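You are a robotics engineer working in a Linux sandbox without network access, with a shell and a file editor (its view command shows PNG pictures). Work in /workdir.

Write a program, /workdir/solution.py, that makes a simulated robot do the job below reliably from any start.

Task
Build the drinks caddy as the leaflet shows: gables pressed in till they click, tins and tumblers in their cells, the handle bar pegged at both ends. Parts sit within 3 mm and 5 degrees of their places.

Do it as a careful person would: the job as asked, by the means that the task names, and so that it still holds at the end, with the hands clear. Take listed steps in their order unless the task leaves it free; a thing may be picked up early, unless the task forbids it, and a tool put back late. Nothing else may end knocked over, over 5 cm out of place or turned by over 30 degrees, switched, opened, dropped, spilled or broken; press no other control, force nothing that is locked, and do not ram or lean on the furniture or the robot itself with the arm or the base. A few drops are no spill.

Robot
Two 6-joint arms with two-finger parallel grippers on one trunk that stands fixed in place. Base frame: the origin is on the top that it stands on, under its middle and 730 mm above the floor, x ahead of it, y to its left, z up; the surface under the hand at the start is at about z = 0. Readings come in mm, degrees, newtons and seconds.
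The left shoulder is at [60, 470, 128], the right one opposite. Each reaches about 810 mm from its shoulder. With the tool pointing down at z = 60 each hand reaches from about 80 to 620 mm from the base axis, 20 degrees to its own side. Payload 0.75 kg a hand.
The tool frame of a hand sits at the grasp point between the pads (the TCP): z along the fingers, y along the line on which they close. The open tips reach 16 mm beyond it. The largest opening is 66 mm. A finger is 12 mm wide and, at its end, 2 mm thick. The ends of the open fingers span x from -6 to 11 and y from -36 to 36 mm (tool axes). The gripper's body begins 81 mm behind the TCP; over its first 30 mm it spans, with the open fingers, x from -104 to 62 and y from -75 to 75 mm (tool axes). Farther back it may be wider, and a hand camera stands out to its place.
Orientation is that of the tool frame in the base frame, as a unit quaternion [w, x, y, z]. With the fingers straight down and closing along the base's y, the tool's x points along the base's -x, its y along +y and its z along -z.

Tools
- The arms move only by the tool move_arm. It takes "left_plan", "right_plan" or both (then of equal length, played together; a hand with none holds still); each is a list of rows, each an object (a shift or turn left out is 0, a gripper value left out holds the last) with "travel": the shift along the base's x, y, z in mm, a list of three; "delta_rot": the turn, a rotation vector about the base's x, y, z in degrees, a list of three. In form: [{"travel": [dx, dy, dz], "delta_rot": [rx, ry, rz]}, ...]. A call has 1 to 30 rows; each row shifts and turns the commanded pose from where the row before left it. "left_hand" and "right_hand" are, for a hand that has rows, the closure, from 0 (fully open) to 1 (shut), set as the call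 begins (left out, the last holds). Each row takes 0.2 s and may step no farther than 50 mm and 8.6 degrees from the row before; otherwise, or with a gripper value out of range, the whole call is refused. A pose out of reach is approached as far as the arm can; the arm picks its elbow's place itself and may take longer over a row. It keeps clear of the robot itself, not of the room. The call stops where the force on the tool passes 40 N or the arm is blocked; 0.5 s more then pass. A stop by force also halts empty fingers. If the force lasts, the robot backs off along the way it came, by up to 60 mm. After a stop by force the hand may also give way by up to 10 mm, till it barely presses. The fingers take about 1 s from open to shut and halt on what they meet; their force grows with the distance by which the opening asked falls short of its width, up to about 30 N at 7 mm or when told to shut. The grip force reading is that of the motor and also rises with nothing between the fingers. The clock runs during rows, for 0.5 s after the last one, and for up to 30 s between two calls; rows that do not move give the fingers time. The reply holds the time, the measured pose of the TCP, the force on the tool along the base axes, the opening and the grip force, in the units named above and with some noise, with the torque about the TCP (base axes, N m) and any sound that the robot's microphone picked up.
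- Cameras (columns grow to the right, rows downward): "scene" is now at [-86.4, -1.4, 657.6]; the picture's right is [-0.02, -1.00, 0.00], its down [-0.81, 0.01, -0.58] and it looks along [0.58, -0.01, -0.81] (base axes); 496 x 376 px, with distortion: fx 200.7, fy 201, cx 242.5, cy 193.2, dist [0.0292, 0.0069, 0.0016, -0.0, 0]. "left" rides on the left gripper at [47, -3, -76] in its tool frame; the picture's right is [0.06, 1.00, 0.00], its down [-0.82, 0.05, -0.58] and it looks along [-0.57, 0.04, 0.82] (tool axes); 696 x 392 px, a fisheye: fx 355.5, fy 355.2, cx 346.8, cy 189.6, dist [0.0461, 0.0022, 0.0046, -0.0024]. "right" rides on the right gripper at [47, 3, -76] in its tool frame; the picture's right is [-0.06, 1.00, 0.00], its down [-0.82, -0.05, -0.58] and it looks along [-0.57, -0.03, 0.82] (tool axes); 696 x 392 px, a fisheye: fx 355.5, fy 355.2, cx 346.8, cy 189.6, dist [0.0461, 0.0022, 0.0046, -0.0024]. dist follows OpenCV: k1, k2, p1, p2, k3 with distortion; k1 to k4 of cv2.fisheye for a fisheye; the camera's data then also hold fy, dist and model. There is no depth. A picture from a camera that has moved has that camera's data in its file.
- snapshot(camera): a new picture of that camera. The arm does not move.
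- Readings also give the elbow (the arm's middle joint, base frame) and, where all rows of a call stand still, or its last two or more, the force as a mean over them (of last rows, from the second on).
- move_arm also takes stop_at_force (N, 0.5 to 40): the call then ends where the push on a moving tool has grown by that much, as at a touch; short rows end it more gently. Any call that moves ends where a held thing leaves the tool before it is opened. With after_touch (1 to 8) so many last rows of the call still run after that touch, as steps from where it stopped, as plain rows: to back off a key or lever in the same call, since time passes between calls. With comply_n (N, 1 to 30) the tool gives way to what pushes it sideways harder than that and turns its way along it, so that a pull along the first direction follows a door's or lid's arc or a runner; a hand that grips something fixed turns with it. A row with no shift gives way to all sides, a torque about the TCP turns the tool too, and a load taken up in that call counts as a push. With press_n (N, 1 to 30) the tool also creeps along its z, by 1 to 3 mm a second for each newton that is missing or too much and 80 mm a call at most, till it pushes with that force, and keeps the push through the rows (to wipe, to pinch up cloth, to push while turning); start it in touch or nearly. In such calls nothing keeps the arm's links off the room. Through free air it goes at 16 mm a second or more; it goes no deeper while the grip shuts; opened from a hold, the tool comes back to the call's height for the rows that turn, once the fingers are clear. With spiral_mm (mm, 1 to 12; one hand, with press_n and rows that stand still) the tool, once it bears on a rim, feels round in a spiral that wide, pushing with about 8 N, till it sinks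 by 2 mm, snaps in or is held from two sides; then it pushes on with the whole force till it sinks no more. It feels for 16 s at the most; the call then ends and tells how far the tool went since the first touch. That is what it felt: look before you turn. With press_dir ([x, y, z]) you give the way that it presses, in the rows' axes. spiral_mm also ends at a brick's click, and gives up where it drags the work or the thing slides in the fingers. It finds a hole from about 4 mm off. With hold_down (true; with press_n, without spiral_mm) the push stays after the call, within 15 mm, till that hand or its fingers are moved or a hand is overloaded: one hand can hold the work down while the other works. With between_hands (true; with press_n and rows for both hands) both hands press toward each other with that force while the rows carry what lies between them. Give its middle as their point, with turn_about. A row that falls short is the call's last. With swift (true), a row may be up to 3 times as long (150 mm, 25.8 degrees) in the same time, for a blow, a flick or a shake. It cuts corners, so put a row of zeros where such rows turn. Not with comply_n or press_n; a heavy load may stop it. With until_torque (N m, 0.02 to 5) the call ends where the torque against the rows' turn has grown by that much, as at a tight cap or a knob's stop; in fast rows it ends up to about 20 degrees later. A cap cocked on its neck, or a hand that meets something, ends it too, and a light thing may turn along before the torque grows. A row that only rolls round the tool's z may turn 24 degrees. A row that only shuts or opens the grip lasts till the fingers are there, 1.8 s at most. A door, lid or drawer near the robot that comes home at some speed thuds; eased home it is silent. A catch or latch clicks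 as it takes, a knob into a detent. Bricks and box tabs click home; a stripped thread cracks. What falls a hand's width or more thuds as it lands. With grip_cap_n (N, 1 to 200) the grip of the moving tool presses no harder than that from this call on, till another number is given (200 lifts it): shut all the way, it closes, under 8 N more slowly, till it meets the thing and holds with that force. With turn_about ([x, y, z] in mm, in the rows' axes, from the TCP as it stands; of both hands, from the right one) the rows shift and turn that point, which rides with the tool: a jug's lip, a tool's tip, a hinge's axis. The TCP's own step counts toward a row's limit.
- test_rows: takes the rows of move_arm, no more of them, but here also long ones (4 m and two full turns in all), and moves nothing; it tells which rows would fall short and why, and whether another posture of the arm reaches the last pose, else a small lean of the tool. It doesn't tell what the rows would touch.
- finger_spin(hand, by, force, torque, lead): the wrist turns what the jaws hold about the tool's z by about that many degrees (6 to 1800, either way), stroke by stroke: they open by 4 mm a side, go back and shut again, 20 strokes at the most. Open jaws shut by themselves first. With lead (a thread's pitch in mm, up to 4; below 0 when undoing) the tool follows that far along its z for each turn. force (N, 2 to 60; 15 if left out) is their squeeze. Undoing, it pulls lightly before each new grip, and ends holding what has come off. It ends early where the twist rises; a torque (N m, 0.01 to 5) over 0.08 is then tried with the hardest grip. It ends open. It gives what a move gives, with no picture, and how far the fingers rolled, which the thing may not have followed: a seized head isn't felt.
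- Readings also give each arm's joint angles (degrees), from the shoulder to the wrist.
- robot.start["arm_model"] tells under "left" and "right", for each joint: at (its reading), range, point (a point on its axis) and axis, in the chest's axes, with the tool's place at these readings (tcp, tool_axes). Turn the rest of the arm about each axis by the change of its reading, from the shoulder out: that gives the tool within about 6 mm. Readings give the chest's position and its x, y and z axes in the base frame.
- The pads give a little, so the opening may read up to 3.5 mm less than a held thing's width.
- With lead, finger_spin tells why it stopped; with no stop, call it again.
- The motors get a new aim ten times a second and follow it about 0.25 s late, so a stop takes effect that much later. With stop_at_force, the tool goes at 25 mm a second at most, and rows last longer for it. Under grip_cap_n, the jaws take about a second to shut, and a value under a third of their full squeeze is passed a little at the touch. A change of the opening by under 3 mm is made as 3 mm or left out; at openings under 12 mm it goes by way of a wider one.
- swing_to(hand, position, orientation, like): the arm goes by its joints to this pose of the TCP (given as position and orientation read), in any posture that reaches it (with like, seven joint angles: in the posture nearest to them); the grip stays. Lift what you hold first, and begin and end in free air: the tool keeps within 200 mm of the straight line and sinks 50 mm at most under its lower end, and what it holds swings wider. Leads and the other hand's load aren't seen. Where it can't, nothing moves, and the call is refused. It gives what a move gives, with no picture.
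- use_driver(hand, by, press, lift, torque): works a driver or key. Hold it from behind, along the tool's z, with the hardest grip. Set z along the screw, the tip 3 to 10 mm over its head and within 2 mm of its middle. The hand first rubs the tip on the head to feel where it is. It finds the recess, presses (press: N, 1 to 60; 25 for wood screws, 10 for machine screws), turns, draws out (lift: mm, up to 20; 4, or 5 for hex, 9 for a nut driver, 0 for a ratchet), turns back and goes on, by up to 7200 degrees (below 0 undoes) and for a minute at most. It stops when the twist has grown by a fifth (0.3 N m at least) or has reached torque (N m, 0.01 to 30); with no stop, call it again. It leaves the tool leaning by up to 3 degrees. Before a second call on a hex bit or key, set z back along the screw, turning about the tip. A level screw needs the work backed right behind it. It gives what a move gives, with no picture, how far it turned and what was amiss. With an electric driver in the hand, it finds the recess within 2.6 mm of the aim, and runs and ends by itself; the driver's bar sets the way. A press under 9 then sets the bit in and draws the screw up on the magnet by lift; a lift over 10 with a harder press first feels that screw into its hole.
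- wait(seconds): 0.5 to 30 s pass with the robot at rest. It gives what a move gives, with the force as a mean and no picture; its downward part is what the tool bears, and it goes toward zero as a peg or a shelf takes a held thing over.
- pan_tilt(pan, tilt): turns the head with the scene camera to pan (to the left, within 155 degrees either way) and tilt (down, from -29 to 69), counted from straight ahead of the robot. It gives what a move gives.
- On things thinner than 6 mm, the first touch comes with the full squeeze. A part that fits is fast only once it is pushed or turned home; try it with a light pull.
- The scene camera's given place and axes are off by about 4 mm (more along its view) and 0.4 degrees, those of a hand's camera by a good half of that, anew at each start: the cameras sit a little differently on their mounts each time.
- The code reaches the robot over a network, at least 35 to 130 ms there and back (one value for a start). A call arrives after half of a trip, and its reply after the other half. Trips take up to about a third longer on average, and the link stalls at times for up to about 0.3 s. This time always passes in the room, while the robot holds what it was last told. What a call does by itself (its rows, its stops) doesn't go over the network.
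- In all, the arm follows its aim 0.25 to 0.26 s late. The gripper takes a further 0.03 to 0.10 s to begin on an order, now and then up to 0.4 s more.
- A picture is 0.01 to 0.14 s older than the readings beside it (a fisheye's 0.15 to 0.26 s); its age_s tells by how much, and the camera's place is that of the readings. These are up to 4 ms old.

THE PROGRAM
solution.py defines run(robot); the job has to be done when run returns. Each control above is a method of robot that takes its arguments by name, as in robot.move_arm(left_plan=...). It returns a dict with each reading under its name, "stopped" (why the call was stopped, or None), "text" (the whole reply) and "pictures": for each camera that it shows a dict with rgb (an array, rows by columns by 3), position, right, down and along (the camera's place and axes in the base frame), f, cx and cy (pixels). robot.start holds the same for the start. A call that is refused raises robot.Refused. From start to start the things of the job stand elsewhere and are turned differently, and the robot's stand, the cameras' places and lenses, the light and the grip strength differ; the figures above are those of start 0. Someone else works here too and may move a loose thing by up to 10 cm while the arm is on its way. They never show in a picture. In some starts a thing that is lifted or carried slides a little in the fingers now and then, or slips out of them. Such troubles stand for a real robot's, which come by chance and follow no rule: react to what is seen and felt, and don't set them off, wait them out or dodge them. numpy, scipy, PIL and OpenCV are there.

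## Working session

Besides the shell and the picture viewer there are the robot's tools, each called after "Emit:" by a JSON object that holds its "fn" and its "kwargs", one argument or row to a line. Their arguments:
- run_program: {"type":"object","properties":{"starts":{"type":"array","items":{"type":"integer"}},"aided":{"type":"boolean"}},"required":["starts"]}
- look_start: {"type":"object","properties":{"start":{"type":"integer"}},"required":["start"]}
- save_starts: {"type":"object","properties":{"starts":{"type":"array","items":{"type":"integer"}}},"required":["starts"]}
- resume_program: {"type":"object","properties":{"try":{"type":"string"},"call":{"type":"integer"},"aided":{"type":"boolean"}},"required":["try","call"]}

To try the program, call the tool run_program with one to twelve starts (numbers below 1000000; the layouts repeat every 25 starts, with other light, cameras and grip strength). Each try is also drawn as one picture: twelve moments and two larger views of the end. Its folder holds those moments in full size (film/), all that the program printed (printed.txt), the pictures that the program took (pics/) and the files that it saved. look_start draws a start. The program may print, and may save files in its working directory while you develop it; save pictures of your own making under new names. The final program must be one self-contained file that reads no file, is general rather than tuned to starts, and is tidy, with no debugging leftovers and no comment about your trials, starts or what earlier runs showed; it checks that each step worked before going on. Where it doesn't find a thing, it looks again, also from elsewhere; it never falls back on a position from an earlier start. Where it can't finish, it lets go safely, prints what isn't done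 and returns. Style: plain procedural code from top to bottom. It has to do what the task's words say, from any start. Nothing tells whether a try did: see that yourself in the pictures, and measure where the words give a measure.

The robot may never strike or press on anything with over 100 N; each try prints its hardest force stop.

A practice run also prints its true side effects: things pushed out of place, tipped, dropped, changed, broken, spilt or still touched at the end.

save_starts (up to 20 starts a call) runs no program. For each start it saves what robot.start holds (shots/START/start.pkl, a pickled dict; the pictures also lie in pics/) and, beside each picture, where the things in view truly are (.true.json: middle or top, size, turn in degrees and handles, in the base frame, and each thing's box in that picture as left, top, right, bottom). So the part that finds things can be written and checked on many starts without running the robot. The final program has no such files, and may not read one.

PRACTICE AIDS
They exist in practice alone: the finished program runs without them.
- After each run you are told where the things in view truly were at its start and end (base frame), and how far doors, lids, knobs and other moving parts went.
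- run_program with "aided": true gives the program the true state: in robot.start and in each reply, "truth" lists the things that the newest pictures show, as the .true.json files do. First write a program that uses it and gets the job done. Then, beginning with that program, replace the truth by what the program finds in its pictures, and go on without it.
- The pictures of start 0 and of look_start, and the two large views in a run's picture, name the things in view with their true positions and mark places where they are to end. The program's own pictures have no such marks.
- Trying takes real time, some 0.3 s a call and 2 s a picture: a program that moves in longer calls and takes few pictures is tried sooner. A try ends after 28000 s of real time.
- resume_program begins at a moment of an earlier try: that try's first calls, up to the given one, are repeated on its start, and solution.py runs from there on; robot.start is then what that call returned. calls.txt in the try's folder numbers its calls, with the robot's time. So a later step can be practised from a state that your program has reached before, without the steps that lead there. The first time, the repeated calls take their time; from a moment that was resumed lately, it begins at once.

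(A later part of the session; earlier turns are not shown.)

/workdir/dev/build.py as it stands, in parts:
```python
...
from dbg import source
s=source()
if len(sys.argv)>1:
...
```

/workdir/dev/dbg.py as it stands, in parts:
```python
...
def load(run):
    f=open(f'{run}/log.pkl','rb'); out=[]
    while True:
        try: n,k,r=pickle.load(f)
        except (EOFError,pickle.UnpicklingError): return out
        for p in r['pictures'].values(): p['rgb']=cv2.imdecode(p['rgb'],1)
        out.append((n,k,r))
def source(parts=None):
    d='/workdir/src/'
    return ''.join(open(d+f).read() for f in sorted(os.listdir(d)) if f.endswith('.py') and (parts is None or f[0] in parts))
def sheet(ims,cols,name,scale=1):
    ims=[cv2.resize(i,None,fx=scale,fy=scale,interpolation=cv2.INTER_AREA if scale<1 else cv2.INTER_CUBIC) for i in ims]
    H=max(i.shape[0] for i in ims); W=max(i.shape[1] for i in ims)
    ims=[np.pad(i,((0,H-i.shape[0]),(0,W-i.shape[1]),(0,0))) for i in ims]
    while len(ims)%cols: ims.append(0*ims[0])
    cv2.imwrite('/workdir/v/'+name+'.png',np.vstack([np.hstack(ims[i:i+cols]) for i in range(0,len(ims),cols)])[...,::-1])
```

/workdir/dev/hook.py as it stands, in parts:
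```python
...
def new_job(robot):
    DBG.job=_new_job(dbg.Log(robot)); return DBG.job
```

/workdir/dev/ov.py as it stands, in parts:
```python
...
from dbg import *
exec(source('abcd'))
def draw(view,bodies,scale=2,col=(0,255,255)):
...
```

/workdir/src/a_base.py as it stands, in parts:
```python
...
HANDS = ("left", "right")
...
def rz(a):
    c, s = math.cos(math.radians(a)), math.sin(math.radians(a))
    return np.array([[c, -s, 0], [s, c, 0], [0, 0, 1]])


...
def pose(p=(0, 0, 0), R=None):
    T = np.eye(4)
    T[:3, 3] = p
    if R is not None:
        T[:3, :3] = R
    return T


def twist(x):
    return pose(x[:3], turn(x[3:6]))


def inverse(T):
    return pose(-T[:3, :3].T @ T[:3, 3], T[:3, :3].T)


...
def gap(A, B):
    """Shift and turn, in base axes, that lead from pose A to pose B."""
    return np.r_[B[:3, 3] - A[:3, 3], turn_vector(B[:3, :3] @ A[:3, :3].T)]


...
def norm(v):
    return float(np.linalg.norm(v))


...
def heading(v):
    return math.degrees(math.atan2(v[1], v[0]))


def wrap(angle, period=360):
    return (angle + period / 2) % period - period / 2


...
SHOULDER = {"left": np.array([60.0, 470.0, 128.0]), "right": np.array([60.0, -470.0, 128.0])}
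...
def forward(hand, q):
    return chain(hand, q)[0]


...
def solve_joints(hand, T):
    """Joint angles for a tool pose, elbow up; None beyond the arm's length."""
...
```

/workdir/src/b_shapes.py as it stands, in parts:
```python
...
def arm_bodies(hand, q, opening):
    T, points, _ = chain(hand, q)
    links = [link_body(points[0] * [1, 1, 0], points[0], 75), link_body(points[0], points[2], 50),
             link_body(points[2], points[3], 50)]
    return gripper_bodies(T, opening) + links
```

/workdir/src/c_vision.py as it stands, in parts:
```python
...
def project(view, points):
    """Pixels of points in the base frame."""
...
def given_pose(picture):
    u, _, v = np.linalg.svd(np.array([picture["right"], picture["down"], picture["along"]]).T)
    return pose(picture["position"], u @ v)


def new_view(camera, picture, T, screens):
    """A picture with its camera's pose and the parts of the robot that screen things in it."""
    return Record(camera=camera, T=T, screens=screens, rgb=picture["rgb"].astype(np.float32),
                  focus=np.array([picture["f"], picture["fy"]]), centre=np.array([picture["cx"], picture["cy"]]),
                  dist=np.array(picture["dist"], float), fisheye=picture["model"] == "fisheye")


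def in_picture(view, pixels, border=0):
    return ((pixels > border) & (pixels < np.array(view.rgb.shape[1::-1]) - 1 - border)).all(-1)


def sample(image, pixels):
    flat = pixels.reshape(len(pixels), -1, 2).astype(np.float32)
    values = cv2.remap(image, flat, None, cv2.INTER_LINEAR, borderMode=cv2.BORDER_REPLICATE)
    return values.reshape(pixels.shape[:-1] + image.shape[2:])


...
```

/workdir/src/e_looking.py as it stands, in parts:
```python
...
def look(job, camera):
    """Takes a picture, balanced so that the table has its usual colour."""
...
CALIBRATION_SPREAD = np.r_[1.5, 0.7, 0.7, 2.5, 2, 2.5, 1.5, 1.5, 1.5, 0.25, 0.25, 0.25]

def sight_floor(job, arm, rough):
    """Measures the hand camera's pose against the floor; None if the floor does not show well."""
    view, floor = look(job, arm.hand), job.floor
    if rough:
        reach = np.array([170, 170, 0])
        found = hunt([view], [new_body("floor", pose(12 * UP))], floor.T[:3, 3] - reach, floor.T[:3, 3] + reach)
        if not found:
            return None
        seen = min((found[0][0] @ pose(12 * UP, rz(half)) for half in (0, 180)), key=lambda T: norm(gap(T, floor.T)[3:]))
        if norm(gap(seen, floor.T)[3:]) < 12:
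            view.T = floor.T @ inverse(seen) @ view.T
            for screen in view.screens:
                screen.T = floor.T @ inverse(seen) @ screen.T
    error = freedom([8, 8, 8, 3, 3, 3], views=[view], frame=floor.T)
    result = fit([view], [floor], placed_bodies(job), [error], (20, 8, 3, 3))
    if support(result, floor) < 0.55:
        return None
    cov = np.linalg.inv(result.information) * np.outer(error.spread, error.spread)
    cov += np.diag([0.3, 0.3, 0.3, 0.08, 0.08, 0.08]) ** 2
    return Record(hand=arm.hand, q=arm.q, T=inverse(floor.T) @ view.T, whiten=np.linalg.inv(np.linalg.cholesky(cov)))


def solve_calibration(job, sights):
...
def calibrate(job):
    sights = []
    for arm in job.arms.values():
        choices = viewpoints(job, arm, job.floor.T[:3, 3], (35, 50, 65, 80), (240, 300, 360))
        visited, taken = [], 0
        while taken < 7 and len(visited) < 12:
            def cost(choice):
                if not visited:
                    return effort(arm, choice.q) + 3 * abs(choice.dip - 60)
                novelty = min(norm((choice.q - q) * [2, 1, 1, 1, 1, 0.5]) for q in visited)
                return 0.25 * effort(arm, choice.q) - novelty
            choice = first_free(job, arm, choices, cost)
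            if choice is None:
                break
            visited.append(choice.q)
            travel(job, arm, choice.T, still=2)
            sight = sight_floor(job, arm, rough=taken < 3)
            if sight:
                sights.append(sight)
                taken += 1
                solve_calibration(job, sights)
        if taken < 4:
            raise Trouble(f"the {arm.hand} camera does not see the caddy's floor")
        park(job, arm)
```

Emit:
{"fn": "run_program", "kwargs": {
  "starts": [0,9,13,17,21,11]
}}

```text
start 0: the program crashed; ended at 41 s after 14 calls; force stops 0; side effects: none; picture: runs/009_start0/film.png
truly, at the start (base frame, mm): caddy floor middle [196.0, 36.0, 6.0], turned 177.0 degrees; divider middle [141.0, 242.0, 41.0], turned -99.0 degrees; side rail middle [155.0, -209.0, 35.0], turned -92.0 degrees; handle peg middle [270.0, -195.0, 18.0], turned -3.0 degrees; divider middle [134.0, 197.0, 41.0], turned -99.0 degrees; side rail middle [200.0, -210.0, 35.0], turned -92.0 degrees; handle peg middle [315.0, -269.0, 26.0], turned -180.0 degrees; middle rail middle [245.0, -211.0, 35.0], turned -92.0 degrees; handle bar middle [425.0, -28.0, 8.0], turned -117.0 degrees; orange powder tin middle [554.0, 280.0, 44.0], turned -34.0 degrees; steel tumbler middle [448.0, -196.0, 42.0], turned -24.0 degrees; lemon powder tin middle [416.0, 171.0, 44.0], turned -154.0 degrees; steel tumbler middle [453.0, -287.0, 42.0], turned 87.0 degrees; berry powder tin middle [312.0, 287.0, 44.0], turned -35.0 degrees; steel tumbler middle [358.0, -410.0, 42.0], turned 135.0 degrees; gable middle [156.0, 330.0, 89.0], turned -99.0 degrees
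truly, at the end (base frame, mm): caddy floor middle [196.0, 36.0, 6.0], turned 177.0 degrees; divider middle [141.0, 242.0, 41.0], turned -99.0 degrees; side rail middle [155.0, -209.0, 35.0], turned -92.0 degrees; handle peg middle [270.0, -195.0, 18.0], turned -3.0 degrees; divider middle [134.0, 197.0, 41.0], turned -99.0 degrees; side rail middle [200.0, -210.0, 35.0], turned -92.0 degrees; handle peg middle [315.0, -269.0, 26.0], turned -180.0 degrees; middle rail middle [245.0, -211.0, 35.0], turned -92.0 degrees; handle bar middle [425.0, -28.0, 8.0], turned -117.0 degrees; orange powder tin middle [554.0, 280.0, 44.0], turned -34.0 degrees; steel tumbler middle [448.0, -196.0, 42.0], turned -24.0 degrees; lemon powder tin middle [416.0, 171.0, 44.0], turned -154.0 degrees; steel tumbler middle [453.0, -287.0, 42.0], turned 87.0 degrees; berry powder tin middle [312.0, 287.0, 44.0], turned -35.0 degrees; steel tumbler middle [358.0, -410.0, 42.0], turned 135.0 degrees; gable middle [156.0, 330.0, 89.0], turned -99.0 degrees
Traceback (most recent call last):
  File "solution.py", line 1122, in run
    calibrate(job); job.margin=15
    ~~~~~~~~~^^^^^
  File "solution.py", line 1045, in calibrate
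    travel(job, arm, choice.T, still=2)
    ~~~~~~^^^^^^^^^^^^^^^^^^^^^^^^^^^^^
  File "solution.py", line 894, in travel
    raise Trouble(f"the {arm.hand} arm was stopped on its way")
<run_path>.Trouble: the left arm was stopped on its way

start 9: the program ran to its end; ended at 188 s after 100 calls; force stops 0; side effects: none; picture: runs/009_start9/film.png
truly, at the start (base frame, mm): caddy floor middle [218.0, 201.0, 6.0], turned 40.0 degrees; divider middle [255.0, 426.0, 41.0], turned -88.0 degrees; side rail middle [130.0, -86.0, 35.0], turned -88.0 degrees; handle peg middle [253.0, -27.0, 18.0], turned 155.0 degrees; divider middle [257.0, 381.0, 41.0], turned -88.0 degrees; side rail middle [175.0, -84.0, 35.0], turned -88.0 degrees; handle peg middle [323.0, -189.0, 26.0], turned 180.0 degrees; middle rail middle [220.0, -83.0, 35.0], turned -88.0 degrees; handle bar middle [403.0, 199.0, 8.0], turned -95.0 degrees; orange powder tin middle [492.0, 504.0, 44.0], turned 49.0 degrees; steel tumbler middle [484.0, 144.0, 42.0], turned 168.0 degrees; lemon powder tin middle [425.0, 410.0, 44.0], turned -109.0 degrees; steel tumbler middle [430.0, -127.0, 42.0], turned 178.0 degrees; berry powder tin middle [348.0, 605.0, 44.0], turned 111.0 degrees; steel tumbler middle [474.0, -236.0, 42.0], turned 127.0 degrees; gable middle [251.0, 521.0, 89.0], turned -88.0 degrees
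truly, at the end (base frame, mm): caddy floor middle [218.0, 201.0, 6.0], turned 40.0 degrees; divider middle [255.0, 426.0, 41.0], turned -88.0 degrees; side rail middle [130.0, -86.0, 35.0], turned -88.0 degrees; handle peg middle [253.0, -27.0, 18.0], turned 155.0 degrees; divider middle [257.0, 381.0, 41.0], turned -88.0 degrees; side rail middle [175.0, -84.0, 35.0], turned -88.0 degrees; handle peg middle [323.0, -189.0, 26.0], turned 180.0 degrees; middle rail middle [220.0, -83.0, 35.0], turned -88.0 degrees; handle bar middle [403.0, 199.0, 8.0], turned -95.0 degrees; orange powder tin middle [492.0, 504.0, 44.0], turned 49.0 degrees; steel tumbler middle [484.0, 144.0, 42.0], turned 168.0 degrees; lemon powder tin middle [425.0, 410.0, 44.0], turned -109.0 degrees; steel tumbler middle [430.0, -127.0, 42.0], turned 178.0 degrees; berry powder tin middle [348.0, 605.0, 44.0], turned 111.0 degrees; steel tumbler middle [474.0, -236.0, 42.0], turned 127.0 degrees; gable middle [251.0, 521.0, 89.0], turned -88.0 degrees

start 13: the program ran to its end; ended at 203 s after 99 calls; force stops 0; side effects: none; picture: runs/009_start13/film.png
truly, at the start (base frame, mm): caddy floor middle [235.0, 75.0, 6.0], turned -107.0 degrees; divider middle [283.0, 332.0, 41.0], turned -106.0 degrees; side rail middle [128.0, -218.0, 35.0], turned -77.0 degrees; handle peg middle [269.0, -128.0, 18.0], turned -136.0 degrees; divider middle [271.0, 289.0, 41.0], turned -106.0 degrees; side rail middle [171.0, -208.0, 35.0], turned -77.0 degrees; handle peg middle [236.0, -170.0, 18.0], turned -169.0 degrees; middle rail middle [215.0, -197.0, 35.0], turned -77.0 degrees; handle bar middle [434.0, 72.0, 8.0], turned 97.0 degrees; orange powder tin middle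 [462.0, 380.0, 44.0], turned 166.0 degrees; steel tumbler middle [408.0, -149.0, 42.0], turned 46.0 degrees; lemon powder tin middle [466.0, 263.0, 44.0], turned 171.0 degrees; steel tumbler middle [506.0, -206.0, 42.0], turned -42.0 degrees; berry powder tin middle [404.0, 593.0, 44.0], turned -24.0 degrees; steel tumbler middle [362.0, -328.0, 42.0], turned 125.0 degrees; gable middle [309.0, 418.0, 89.0], turned -106.0 degrees
truly, at the end (base frame, mm): caddy floor middle [235.0, 75.0, 6.0], turned -107.0 degrees; divider middle [283.0, 332.0, 41.0], turned -106.0 degrees; side rail middle [128.0, -218.0, 35.0], turned -77.0 degrees; handle peg middle [269.0, -128.0, 18.0], turned -136.0 degrees; divider middle [271.0, 289.0, 41.0], turned -106.0 degrees; side rail middle [171.0, -208.0, 35.0], turned -77.0 degrees; handle peg middle [236.0, -170.0, 18.0], turned -169.0 degrees; middle rail middle [215.0, -197.0, 35.0], turned -77.0 degrees; handle bar middle [434.0, 72.0, 8.0], turned 97.0 degrees; orange powder tin middle [462.0, 380.0, 44.0], turned 166.0 degrees; steel tumbler middle [408.0, -149.0, 42.0], turned 46.0 degrees; lemon powder tin middle [466.0, 263.0, 44.0], turned 171.0 degrees; steel tumbler middle [506.0, -206.0, 42.0], turned -42.0 degrees; berry powder tin middle [404.0, 593.0, 44.0], turned -24.0 degrees; steel tumbler middle [362.0, -328.0, 42.0], turned 125.0 degrees; gable middle [309.0, 418.0, 89.0], turned -106.0 degrees

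start 17: the program ran to its end; ended at 191 s after 101 calls; force stops 0; side effects: none; picture: runs/009_start17/film.png
truly, at the start (base frame, mm): caddy floor middle [222.0, 101.0, 6.0], turned 139.0 degrees; divider middle [264.0, 325.0, 41.0], turned -85.0 degrees; side rail middle [147.0, -211.0, 35.0], turned -89.0 degrees; handle peg middle [305.0, -149.0, 18.0], turned 96.0 degrees; divider middle [268.0, 280.0, 41.0], turned -85.0 degrees; side rail middle [192.0, -211.0, 35.0], turned -89.0 degrees; handle peg middle [324.0, -214.0, 27.0], turned -78.0 degrees; middle rail middle [237.0, -210.0, 35.0], turned -89.0 degrees; handle bar middle [459.0, 119.0, 8.0], turned -80.0 degrees; orange powder tin middle [417.0, 399.0, 44.0], turned 119.0 degrees; steel tumbler middle [414.0, -102.0, 42.0], turned 115.0 degrees; lemon powder tin middle [426.0, 300.0, 44.0], turned 146.0 degrees; steel tumbler middle [373.0, -210.0, 42.0], turned 102.0 degrees; berry powder tin middle [378.0, 561.0, 44.0], turned -34.0 degrees; steel tumbler middle [546.0, -178.0, 42.0], turned -109.0 degrees; gable middle [256.0, 415.0, 89.0], turned -85.0 degrees
truly, at the end (base frame, mm): caddy floor middle [222.0, 101.0, 6.0], turned 139.0 degrees; divider middle [264.0, 325.0, 41.0], turned -85.0 degrees; side rail middle [147.0, -211.0, 35.0], turned -89.0 degrees; handle peg middle [305.0, -149.0, 18.0], turned 96.0 degrees; divider middle [268.0, 280.0, 41.0], turned -85.0 degrees; side rail middle [192.0, -211.0, 35.0], turned -89.0 degrees; handle peg middle [324.0, -214.0, 27.0], turned -78.0 degrees; middle rail middle [237.0, -210.0, 35.0], turned -89.0 degrees; handle bar middle [459.0, 119.0, 8.0], turned -80.0 degrees; orange powder tin middle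 [417.0, 399.0, 44.0], turned 119.0 degrees; steel tumbler middle [414.0, -102.0, 42.0], turned 115.0 degrees; lemon powder tin middle [426.0, 300.0, 44.0], turned 146.0 degrees; steel tumbler middle [373.0, -210.0, 42.0], turned 102.0 degrees; berry powder tin middle [378.0, 561.0, 44.0], turned -34.0 degrees; steel tumbler middle [546.0, -178.0, 42.0], turned -109.0 degrees; gable middle [256.0, 415.0, 89.0], turned -85.0 degrees

start 21: the program crashed; ended at 19 s after 6 calls; force stops 0; side effects: none; picture: runs/009_start21/film.png
truly, at the start (base frame, mm): caddy floor middle [247.0, -10.0, 6.0], turned -97.0 degrees; divider middle [223.0, 265.0, 41.0], turned -65.0 degrees; side rail middle [208.0, -291.0, 35.0], turned -84.0 degrees; handle peg middle [359.0, -215.0, 13.0], turned 86.0 degrees; divider middle [242.0, 225.0, 41.0], turned -65.0 degrees; side rail middle [252.0, -286.0, 35.0], turned -84.0 degrees; handle peg middle [327.0, -255.0, 40.0], turned -146.0 degrees; middle rail middle [297.0, -281.0, 35.0], turned -84.0 degrees; handle bar middle [470.0, 10.0, 8.0], turned -106.0 degrees; orange powder tin middle [587.0, 264.0, 44.0], turned 124.0 degrees; steel tumbler middle [467.0, -202.0, 42.0], turned 120.0 degrees; lemon powder tin middle [380.0, 177.0, 44.0], turned -95.0 degrees; steel tumbler middle [439.0, -311.0, 42.0], turned -75.0 degrees; berry powder tin middle [459.0, 306.0, 44.0], turned -162.0 degrees; steel tumbler middle [545.0, -328.0, 42.0], turned -110.0 degrees; gable middle [185.0, 347.0, 89.0], turned -65.0 degrees
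truly, at the end (base frame, mm): caddy floor middle [247.0, -10.0, 6.0], turned -97.0 degrees; divider middle [223.0, 265.0, 41.0], turned -65.0 degrees; side rail middle [208.0, -291.0, 35.0], turned -84.0 degrees; handle peg middle [359.0, -215.0, 13.0], turned 86.0 degrees; divider middle [242.0, 225.0, 41.0], turned -65.0 degrees; side rail middle [252.0, -286.0, 35.0], turned -84.0 degrees; handle peg middle [327.0, -255.0, 40.0], turned -146.0 degrees; middle rail middle [297.0, -281.0, 35.0], turned -84.0 degrees; handle bar middle [470.0, 10.0, 8.0], turned -106.0 degrees; orange powder tin middle [587.0, 264.0, 44.0], turned 124.0 degrees; steel tumbler middle [467.0, -202.0, 42.0], turned 120.0 degrees; lemon powder tin middle [380.0, 177.0, 44.0], turned -95.0 degrees; steel tumbler middle [439.0, -311.0, 42.0], turned -75.0 degrees; berry powder tin middle [459.0, 306.0, 44.0], turned -162.0 degrees; steel tumbler middle [545.0, -328.0, 42.0], turned -110.0 degrees; gable middle [185.0, 347.0, 89.0], turned -65.0 degrees
Traceback (most recent call last):
  File "solution.py", line 1122, in run
    calibrate(job); job.margin=15
    ~~~~~~~~~^^^^^
  File "solution.py", line 1045, in calibrate
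    travel(job, arm, choice.T, still=2)
    ~~~~~~^^^^^^^^^^^^^^^^^^^^^^^^^^^^^
  File "solution.py", line 894, in travel
    raise Trouble(f"the {arm.hand} arm was stopped on its way")
<run_path>.Trouble: the left arm was stopped on its way

start 11: the program crashed; ended at 19 s after 6 calls; force stops 0; side effects: none; picture: runs/009_start11/film.png
truly, at the start (base frame, mm): caddy floor middle [178.0, -13.0, 6.0], turned -103.0 degrees; divider middle [203.0, 224.0, 41.0], turned -115.0 degrees; side rail middle [212.0, -336.0, 35.0], turned -55.0 degrees; handle peg middle [310.0, -232.0, 40.0], turned 125.0 degrees; divider middle [184.0, 184.0, 41.0], turned -115.0 degrees; side rail middle [249.0, -310.0, 35.0], turned -55.0 degrees; handle peg middle [311.0, -284.0, 33.0], turned 66.0 degrees; middle rail middle [285.0, -286.0, 35.0], turned -55.0 degrees; handle bar middle [410.0, 18.0, 8.0], turned -139.0 degrees; orange powder tin middle [369.0, 304.0, 44.0], turned -38.0 degrees; steel tumbler middle [450.0, -184.0, 42.0], turned -74.0 degrees; lemon powder tin middle [355.0, 196.0, 44.0], turned 105.0 degrees; steel tumbler middle [566.0, -283.0, 42.0], turned -161.0 degrees; berry powder tin middle [392.0, 437.0, 44.0], turned -14.0 degrees; steel tumbler middle [522.0, -391.0, 42.0], turned -20.0 degrees; gable middle [242.0, 306.0, 89.0], turned -115.0 degrees
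truly, at the end (base frame, mm): caddy floor middle [178.0, -13.0, 6.0], turned -103.0 degrees; divider middle [203.0, 224.0, 41.0], turned -115.0 degrees; side rail middle [212.0, -336.0, 35.0], turned -55.0 degrees; handle peg middle [310.0, -232.0, 40.0], turned 125.0 degrees; divider middle [184.0, 184.0, 41.0], turned -115.0 degrees; side rail middle [249.0, -310.0, 35.0], turned -55.0 degrees; handle peg middle [311.0, -284.0, 33.0], turned 66.0 degrees; middle rail middle [285.0, -286.0, 35.0], turned -55.0 degrees; handle bar middle [410.0, 18.0, 8.0], turned -139.0 degrees; orange powder tin middle [369.0, 304.0, 44.0], turned -38.0 degrees; steel tumbler middle [450.0, -184.0, 42.0], turned -74.0 degrees; lemon powder tin middle [355.0, 196.0, 44.0], turned 105.0 degrees; steel tumbler middle [566.0, -283.0, 42.0], turned -161.0 degrees; berry powder tin middle [392.0, 437.0, 44.0], turned -14.0 degrees; steel tumbler middle [522.0, -391.0, 42.0], turned -20.0 degrees; gable middle [242.0, 306.0, 89.0], turned -115.0 degrees
Traceback (most recent call last):
  File "solution.py", line 1122, in run
    calibrate(job); job.margin=15
    ~~~~~~~~~^^^^^
  File "solution.py", line 1045, in calibrate
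    travel(job, arm, choice.T, still=2)
    ~~~~~~^^^^^^^^^^^^^^^^^^^^^^^^^^^^^
  File "solution.py", line 894, in travel
    raise Trouble(f"the {arm.hand} arm was stopped on its way")
<run_path>.Trouble: the left arm was stopped on its way
```

```bash
cd /workdir; grep -h STOP runs/009*/log.txt; python - <<'E'
exec(open('/workdir/dev/ov.py').read())
for s in (0,21,11):
    L=load(f'runs/009_start{s}'); n,k,r=L[-1]; print(r['stopped'],r['left_position'],r['left_joint angles'],r['left_elbow'],r['right_position'],len(k['left_plan']))
print(r['text'][:900])
E
```

```text
[14 41] STOP stopped in row 21 (left hand): the arm was blocked (upper arm on something outside); the commanded pose is now the measured one
[6 19] STOP stopped in row 16 (left hand): the arm was blocked (upper arm on something outside); the commanded pose is now the measured one
[6 18] STOP stopped in row 14 (left hand): the arm was blocked (upper arm on something outside); the commanded pose is now the measured one
stopped in row 21 (left hand): the arm was blocked (upper arm on something outside); the commanded pose is now the measured one [122.8, 181.6, 221.2] [81.5, -21.9, 0.0, 114.9, -5.9, 72.0, 27.5] [51.9, 526.1, 429.2] [268.9, -439.1, 333.0] 23
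stopped in row 14 (left hand): the arm was blocked (upper arm on something outside); the commanded pose is now the measured one [151.4, 166.2, 178.7] [78.9, -22.2, 0.0, 125.7, -11.3, 52.4, 21.3] [49.1, 527.1, 427.9] [270.5, -442.1, 328.5] 16
stopped in row 16 (left hand): the arm was blocked (upper arm on something outside); the commanded pose is now the measured one [80.8, 155.4, 179.1] [96.5, -22.8, 0.0, 127.2, -20.8, 52.5, 41.8] [66.9, 531.0, 427.9] [269.6, -440.4, 329.9] 18
t: 18.7
left_position: [80.8, 155.4, 179.1]
left_orientation: [0.222, 0.513, 0.82, -0.127]
left_force: [1.8, 4.8, -4.8]
left_ft_torque: [-0.24, 0.1, -0.13]
left_grip_width: 66.0
left_gripper_force: 0.1
left_joint angles: [96.5, -22.8, 0.0, 127.2, -20.8, 52.5, 41.8]
left_elbow: [66.9, 531.0, 427.9]
right_position: [269.6, -440.4, 329.9]
right_orientation: [0.125, -0.171, 0.977, 0.026]
right_force: [-0.3, 0.3, -2.5]
right_ft_torque: [0.02, -0.12, 0.02]
right_grip_width: 66.0
right_gripper_force: 0.0
right_joint angles: [3.9, -33.4, 0.0, 101.5, 4.5, 97.9, -14.9]
right_elbow: [-54.9, -478.0, 411.0]
left joints allow a turn about the tool's z of: [210.0, -130.0]
the left upper arm leant on something, up to 42 N
chest position: [0.1, 0.0, 127.8]
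chest axes: [[1.0, 0.0, 0.0], [0.0, 1.0, 0.0], [0.0, 0.0, 1.0]]
head pan, tilt: [2.2, 56.9]
hardest press of base, trunk or arm so far: 41 N
stops so 
```

```bash
cd /workdir; cat >> dev/ov.py <<'E'
def hook_views(run):
    """views as the program saw them"""
    L=load(run); out=[]
    for i,(n,k,r) in enumerate(L):
        if n=='note' and 'screens' in k:
            h,P=list(L[i-1][2]['pictures'].items())[0]; scr=[]
            for g in HANDS: scr+=arm_bodies(g,k['qs'][g],k['op'][g])[:2 if g==h else 9]
            v=new_view(h,P,k['T'],scr); v.raw=P; v.rgb=v.rgb*(k['gain'] if np.ndim(k['gain']) else 1); v.k=k; v.who=k['who']; v.call=sum(1 for x in L[1:i] if x[0]!='note'); out.append(v)
    return out
def top_view(v,z=0,res=3,xr=(-250,850),yr=(-800,900)):
    x,y=np.meshgrid(np.arange(xr[1],xr[0],-res),np.arange(yr[1],yr[0],-res),indexing='ij'); u=project(v,np.stack([x,y,0*x+z],-1))
    im=(sample(v.rgb,u)*in_picture(v,u)[...,None]).clip(0,255).astype(np.uint8)
    for a in range(-200,xr[1],100): im[int((xr[1]-a)/res),::3]=255
    for a in range(-700,yr[1],100): im[::3 if a else 1,int((yr[1]-a)/res)]=255
    return im
E
python - <<'E'
exec(open('/workdir/dev/ov.py').read())
ims=[]
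for s in ('009_start0','009_start21','009_start11','009_start13','009_start9','008_start2'):
    v=hook_views('runs/'+s)[0]; ims.append(top_view(v))
sheet(ims,2,'a',1.5)
E
```

```text
(no output)
```

View /workdir/v/a.png

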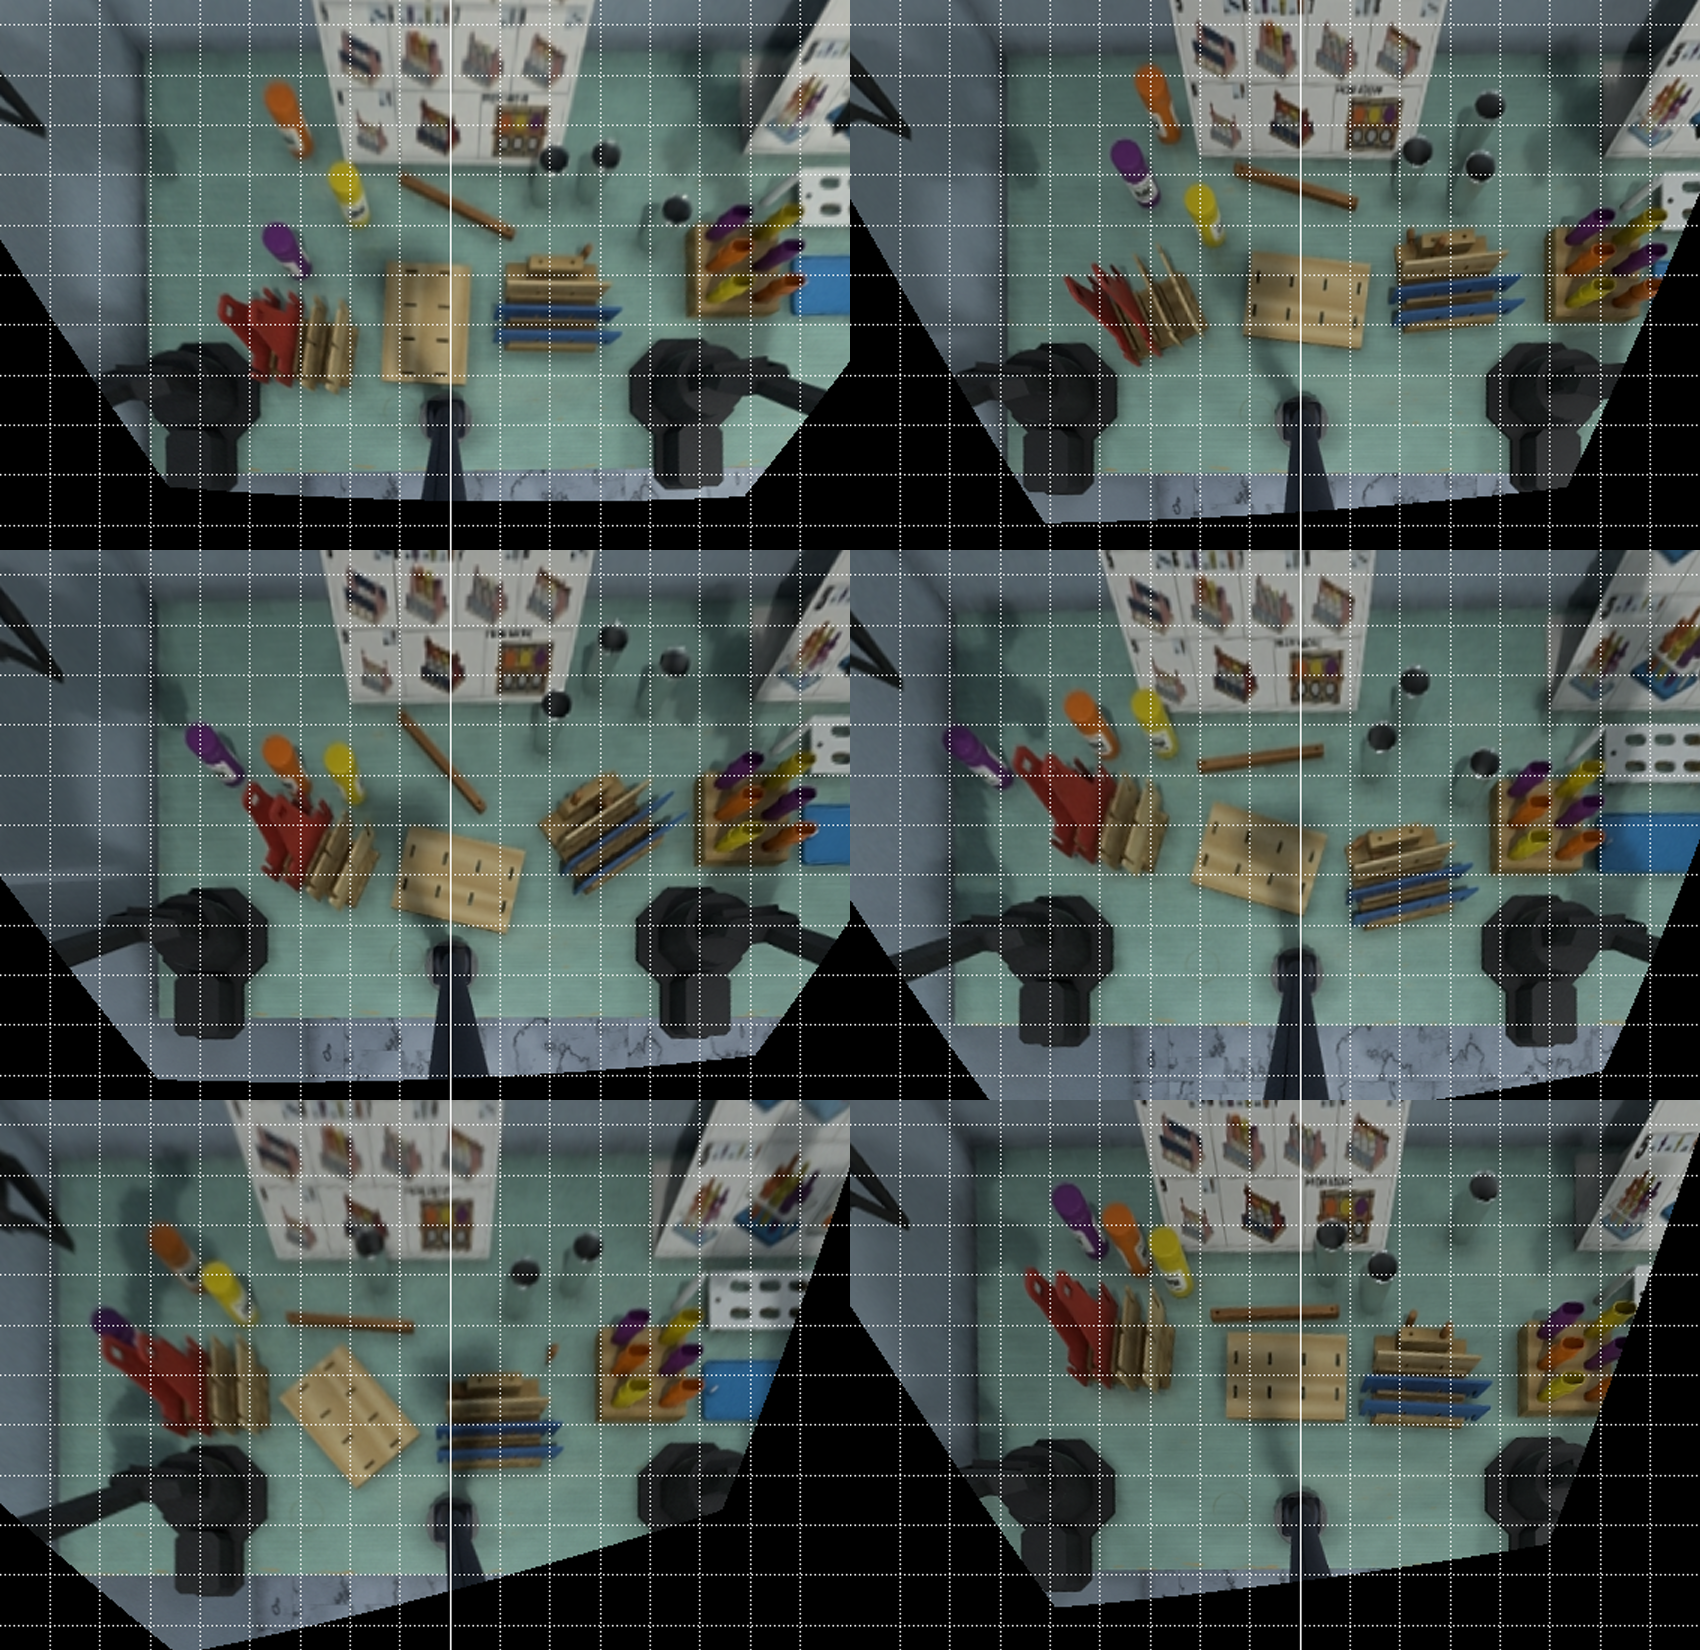

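```bash
cd /workdir; python - <<'E'
p='/workdir/src/e_looking.py'; s=open(p).read()
s=s.replace('''def sight_floor(job, arm, rough):''','''def sight_floor(job, arm, view, rough):''').replace("view, floor = look(job, arm.hand), job.floor","floor = job.floor").replace("sight_floor(job, arm, rough=taken < 3)","sight_floor(job, arm, look(job, arm.hand), rough=taken < 3)")
open(p,'w').write(s)
E
cat > dev/tips.py <<'E'
exec(open('/workdir/dev/ov.py').read().replace("source('abcd')","source()"))
out=[]
for run in sys.argv[1:]:
    L=load(run); job=new_job(Record(start=L[0][2])); V=hook_views(run); k=V[-1].k
    for b,(kind,T) in zip(job.bodies,k['bodies']): b.T=T
    sights=[]; tv={h:[] for h in HANDS}
    for v in V[1:]:
        if v.camera=='scene': continue
        a=job.arms[v.camera]; a.q=solve_joints(a.hand,given_pose(v.raw)@inverse(a.camera))
        tv[a.hand].append((v.k['op'][a.hand],v.raw,v.rgb.clip(0,255).astype(np.uint8)))
        if v.k['op'][a.hand]>60 and len(tv[a.hand])<=14:
            s=sight_floor(job,a,v,False)
            if s: sights.append(s)
    solve_calibration(job,sights)
    print(run,len(sights),job.floor.T[:2,3],[t['centre'] for t in json.load(open('shots/%s/pics/000_scene.true.json'%run.split('start')[1]))['things'][:1]])
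    for h,a in job.arms.items():
        print(h,a.offsets,gap(np.eye(4),a.mount)); out.append((run,h,a.camera@a.mount,tv[h][8:18]))
pickle.dump(out,open('/tmp/tips.pkl','wb'))
E
python dev/tips.py runs/009_start{9,13,17}
python - <<'E'
exec(open('/workdir/dev/ov.py').read())
D=pickle.load(open('/tmp/tips.pkl','rb')); ims=[]
for run,h,X,tv in D[:2]:
    for w,P,rgb in (tv[-5],tv[-4],tv[-3]):
        v=new_view(h,P,X,[]); c=project(v,np.array([2,w/2,16.])).astype(int)
        ims.append((rgb[c[1]-25:c[1]+105,c[0]-30:c[0]+110][::-1,::-1]*1.6).clip(0,255).astype(np.uint8))
sheet(ims,3,'a',4)
E
```

```text
runs/009_start9 27 [211.08 202.94] [[218.0, 201.0, 6.0]]
left [-0.43  0.12 -0.01  2.88  2.74 -3.67] [0.45 1.19 2.11 0.18 0.16 0.06]
right [ 1.33 -0.1  -0.49 -0.93 -0.99 -0.77] [-2.42 -0.9   0.15  0.    0.1   0.12]
runs/009_start13 28 [233.55  73.9 ] [[235.0, 75.0, 6.0]]
left [-0.74  0.37 -0.82  0.58  0.57 -1.24] [-1.   -1.31  0.83  0.1   0.03  0.03]
right [ 0.18  0.26 -0.28 -1.29  1.16 -0.11] [ 0.56  0.05 -1.9  -0.15  0.13  0.07]
runs/009_start17 28 [226.85  99.85] [[222.0, 101.0, 6.0]]
left [-1.2   0.36 -0.44  1.81 -1.8   2.5 ] [ 1.17 -1.39 -0.67 -0.    0.02  0.01]
right [-2.44 -0.11  0.51  3.19  2.38  2.74] [ 1.96  1.09  2.24 -0.17 -0.11 -0.09]
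```

View /workdir/v/a.png

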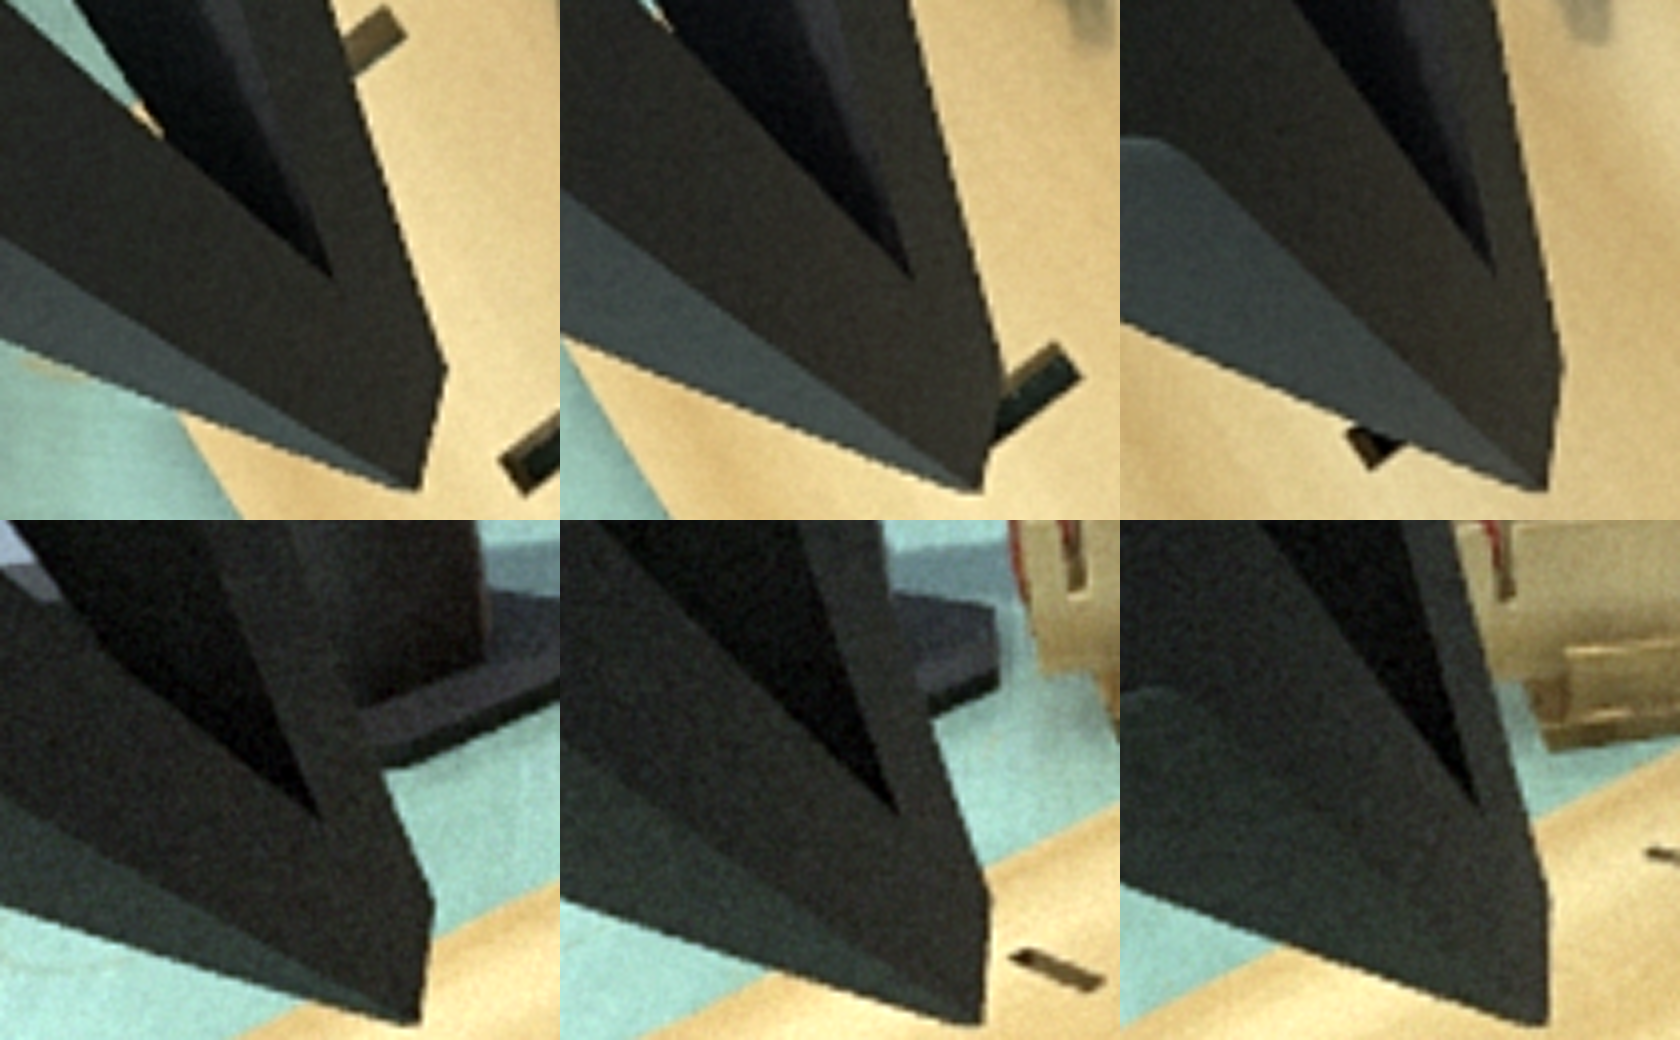

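```bash
cd /workdir; cat > dev/cal5.py <<'E'
exec(open('/workdir/dev/ov.py').read().replace("source('abcd')","source()"))
out={}
for run in sys.argv[1:]:
    L=load(run); job=new_job(Record(start=L[0][2])); V=hook_views(run); k=V[-1].k
    for b,(kind,T) in zip(job.bodies,k['bodies']): b.T=T
    sights=[]; n={h:0 for h in HANDS}
    for v in V[1:]:
        if v.camera=='scene': continue
        a=job.arms[v.camera]; a.q=solve_joints(a.hand,given_pose(v.raw)@inverse(a.camera)); n[a.hand]+=1
        if v.k['op'][a.hand]>60 and n[a.hand]<=14 and v.who in('calibrate','sight_floor','run'):
            s=sight_floor(job,a,v,False)
            if s: sights.append(s)
    t=json.load(open('shots/%s/pics/000_scene.true.json'%run.split('start')[1]))['things'][0]
    out[run]=(sights,job.floor.T,{h:a.camera for h,a in job.arms.items()},t)
    m=L[0][2]['arm_model']; print(run,[np.round(m[h]['joints'][0]['point'],1) if 'joints' in m[h] else str(m[h])[:200] for h in HANDS],L[0][2]['chest position'])
pickle.dump(out,open('/tmp/cal5.pkl','wb'))
E
python dev/cal5.py runs/009_start{9,13,17} runs/008_start{2,3}
cat > dev/cal6.py <<'E'
exec(open('/workdir/dev/ov.py').read().replace("source('abcd')","source()"))
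D=pickle.load(open('/tmp/cal5.pkl','rb'))
for run,(sights,F,X,t) in D.items():
    Ft=pose(np.array(t['centre'])+[0,0,6],rz(heading(F[:3,0])+wrap(t['yaw']-heading(F[:3,0]),180)))
    for h in HANDS:
        S=[s for s in sights if s.hand==h]
        def f(x):
            e=x[:12]*CALIBRATION_SPREAD; e[0]=0; Fl=Ft@pose([10*x[12],10*x[13],0],rz(3*x[14]))
            return np.concatenate([x*np.r_[[1]*12,.1,.1,.1]]+[s.whiten@gap(np.eye(4),inverse(Fl)@forward(h,s.q+e[:6])@X[h]@twist(e[6:])@inverse(s.T)) for s in S])
        r=least_squares(f,np.zeros(15)); x=r.x; Fl=Ft@pose([10*x[12],10*x[13],0],rz(3*x[14]))
        a=Fl[:3,3]-SHOULDER[h]; b=Ft[:3,3]-SHOULDER[h]; sd=np.sqrt(np.diag(np.linalg.inv(r.jac.T@r.jac)))*np.r_[CALIBRATION_SPREAD,10,10,3]
        print(run,h,len(S),'rms %.2f'%np.sqrt(np.mean(r.fun[15:]**2)),'dr %.1f'%(norm(a[:2])-norm(b[:2])),'q0 by pos %.2f by yaw %.2f'%(heading(b)-heading(a),-3*x[14]),x[1:12]*CALIBRATION_SPREAD[1:],'sd',sd[6:9])
E
python dev/cal6.py
```

```text
runs/009_start9 ["{'at': [5.47, -14.64, 0.0, 99.65, 0.07, 95.5, 5.35], 'range': [[-175.0, 175.0], [-104.0, 70.0], [0.0, 0.0], [2.0, 178.0], [-175.0, 175.0], [-105.0, 126.0], [-175.0, 175.0]], 'point': [[60.0, 470.0, -4", "{'at': [0.11, -3.84, 0.0, 89.31, -0.1, 95.19, 0.11], 'range': [[-175.0, 175.0], [-104.0, 70.0], [0.0, 0.0], [2.0, 178.0], [-175.0, 175.0], [-105.0, 126.0], [-175.0, 175.0]], 'point': [[60.0, -470.0, -"] [-0.0, -0.0, 127.8]
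runs/009_start13 ["{'at': [38.41, -1.26, 0.0, 85.34, -0.01, 96.55, 38.34], 'range': [[-175.0, 175.0], [-104.0, 70.0], [0.0, 0.0], [2.0, 178.0], [-175.0, 175.0], [-105.0, 126.0], [-175.0, 175.0]], 'point': [[60.0, 470.0,", "{'at': [55.0, 33.47, 0.0, 44.29, 0.04, 103.13, 54.89], 'range': [[-175.0, 175.0], [-104.0, 70.0], [0.0, 0.0], [2.0, 178.0], [-175.0, 175.0], [-105.0, 126.0], [-175.0, 175.0]], 'point': [[60.0, -470.0,"] [-0.1, 0.1, 128.1]
runs/009_start17 ["{'at': [38.0, -3.22, 0.0, 86.47, 0.04, 97.39, 37.88], 'range': [[-175.0, 175.0], [-104.0, 70.0], [0.0, 0.0], [2.0, 178.0], [-175.0, 175.0], [-105.0, 126.0], [-175.0, 175.0]], 'point': [[60.0, 470.0, -", "{'at': [-0.16, -3.66, 0.0, 87.81, -0.01, 96.49, -0.32], 'range': [[-175.0, 175.0], [-104.0, 70.0], [0.0, 0.0], [2.0, 178.0], [-175.0, 175.0], [-105.0, 126.0], [-175.0, 175.0]], 'point': [[60.0, -470.0"] [0.1, 0.1, 128.0]
runs/008_start2 ["{'at': [42.01, 13.01, 0.0, 76.24, -0.04, 91.48, 41.98], 'range': [[-175.0, 175.0], [-104.0, 70.0], [0.0, 0.0], [2.0, 178.0], [-175.0, 175.0], [-105.0, 126.0], [-175.0, 175.0]], 'point': [[60.0, 470.0,", "{'at': [52.0, 18.48, 0.0, 62.09, 0.02, 100.29, 51.93], 'range': [[-175.0, 175.0], [-104.0, 70.0], [0.0, 0.0], [2.0, 178.0], [-175.0, 175.0], [-105.0, 126.0], [-175.0, 175.0]], 'point': [[60.0, -470.0,"] [-0.1, -0.0, 128.2]
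runs/008_start3 ["{'at': [19.13, -9.87, 0.0, 88.8, 0.07, 101.63, 19.06], 'range': [[-175.0, 175.0], [-104.0, 70.0], [0.0, 0.0], [2.0, 178.0], [-175.0, 175.0], [-105.0, 126.0], [-175.0, 175.0]], 'point': [[60.0, 470.0, ", "{'at': [64.38, 46.43, 0.0, 20.39, 0.11, 113.97, 64.28], 'range': [[-175.0, 175.0], [-104.0, 70.0], [0.0, 0.0], [2.0, 178.0], [-175.0, 175.0], [-105.0, 126.0], [-175.0, 175.0]], 'point': [[60.0, -470.0"] [-0.0, 0.0, 128.1]
runs/009_start9 left 13 rms 0.67 dr -5.1 q0 by pos 0.50 by yaw -1.54 [ 0.12 -0.02  2.87  2.75 -3.68  0.43  1.18  2.12  0.18  0.16  0.06] sd [0.31 0.28 0.25]
runs/009_start9 right 14 rms 0.60 dr 0.5 q0 by pos 0.73 by yaw 0.26 [-0.1  -0.49 -0.93 -1.   -0.77 -2.37 -0.85  0.23  0.02  0.1   0.12] sd [0.47 0.48 0.46]
runs/009_start13 left 14 rms 0.87 dr 0.1 q0 by pos -0.51 by yaw -0.62 [ 0.33 -0.76  0.59  0.55 -1.13 -0.84 -1.25  0.72  0.1   0.03  0.03] sd [0.33 0.24 0.21]
runs/009_start13 right 14 rms 0.44 dr -1.8 q0 by pos 0.08 by yaw 0.02 [ 0.26 -0.26 -1.3   1.18 -0.28  0.3   0.   -2.13 -0.18  0.14  0.09] sd [0.34 0.25 0.32]
runs/009_start17 left 14 rms 0.67 dr 3.6 q0 by pos -1.74 by yaw -0.54 [ 0.45 -0.56  1.78 -1.77  2.15  0.87 -1.45 -0.67 -0.01 -0.01 -0.01] sd [0.32 0.25 0.22]
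runs/009_start17 right 14 rms 1.04 dr 1.2 q0 by pos -1.97 by yaw -1.17 [-0.08  0.42  3.21  2.37  2.96  2.46  1.09  2.72 -0.13 -0.15 -0.13] sd [0.35 0.26 0.31]
runs/008_start2 left 7 rms 0.57 dr 0.2 q0 by pos 0.82 by yaw 0.08 [ 0.01 -0.18 -1.69  0.88  0.3   0.12 -0.77 -0.76 -0.33  0.06  0.04] sd [0.56 0.4  0.36]
runs/008_start2 right 7 rms 0.47 dr 0.8 q0 by pos -0.66 by yaw -0.95 [-0.19  0.22  1.52 -0.21 -2.6  -1.16  1.22 -1.67 -0.24  0.06  0.04] sd [0.52 0.39 0.41]
runs/008_start3 left 7 rms 2.08 dr -1.8 q0 by pos 0.56 by yaw -0.02 [ 0.39 -0.06 -0.57  0.43  0.12 -3.44 -0.93 -2.93 -0.06  0.03  0.12] sd [0.51 0.39 0.23]
runs/008_start3 right 7 rms 0.47 dr -3.1 q0 by pos 0.71 by yaw 0.26 [ 0.39  0.07 -2.73  0.05  0.33 -0.57  1.38  0.05 -0.06 -0.04 -0.01] sd [0.71 0.63 0.64]
```

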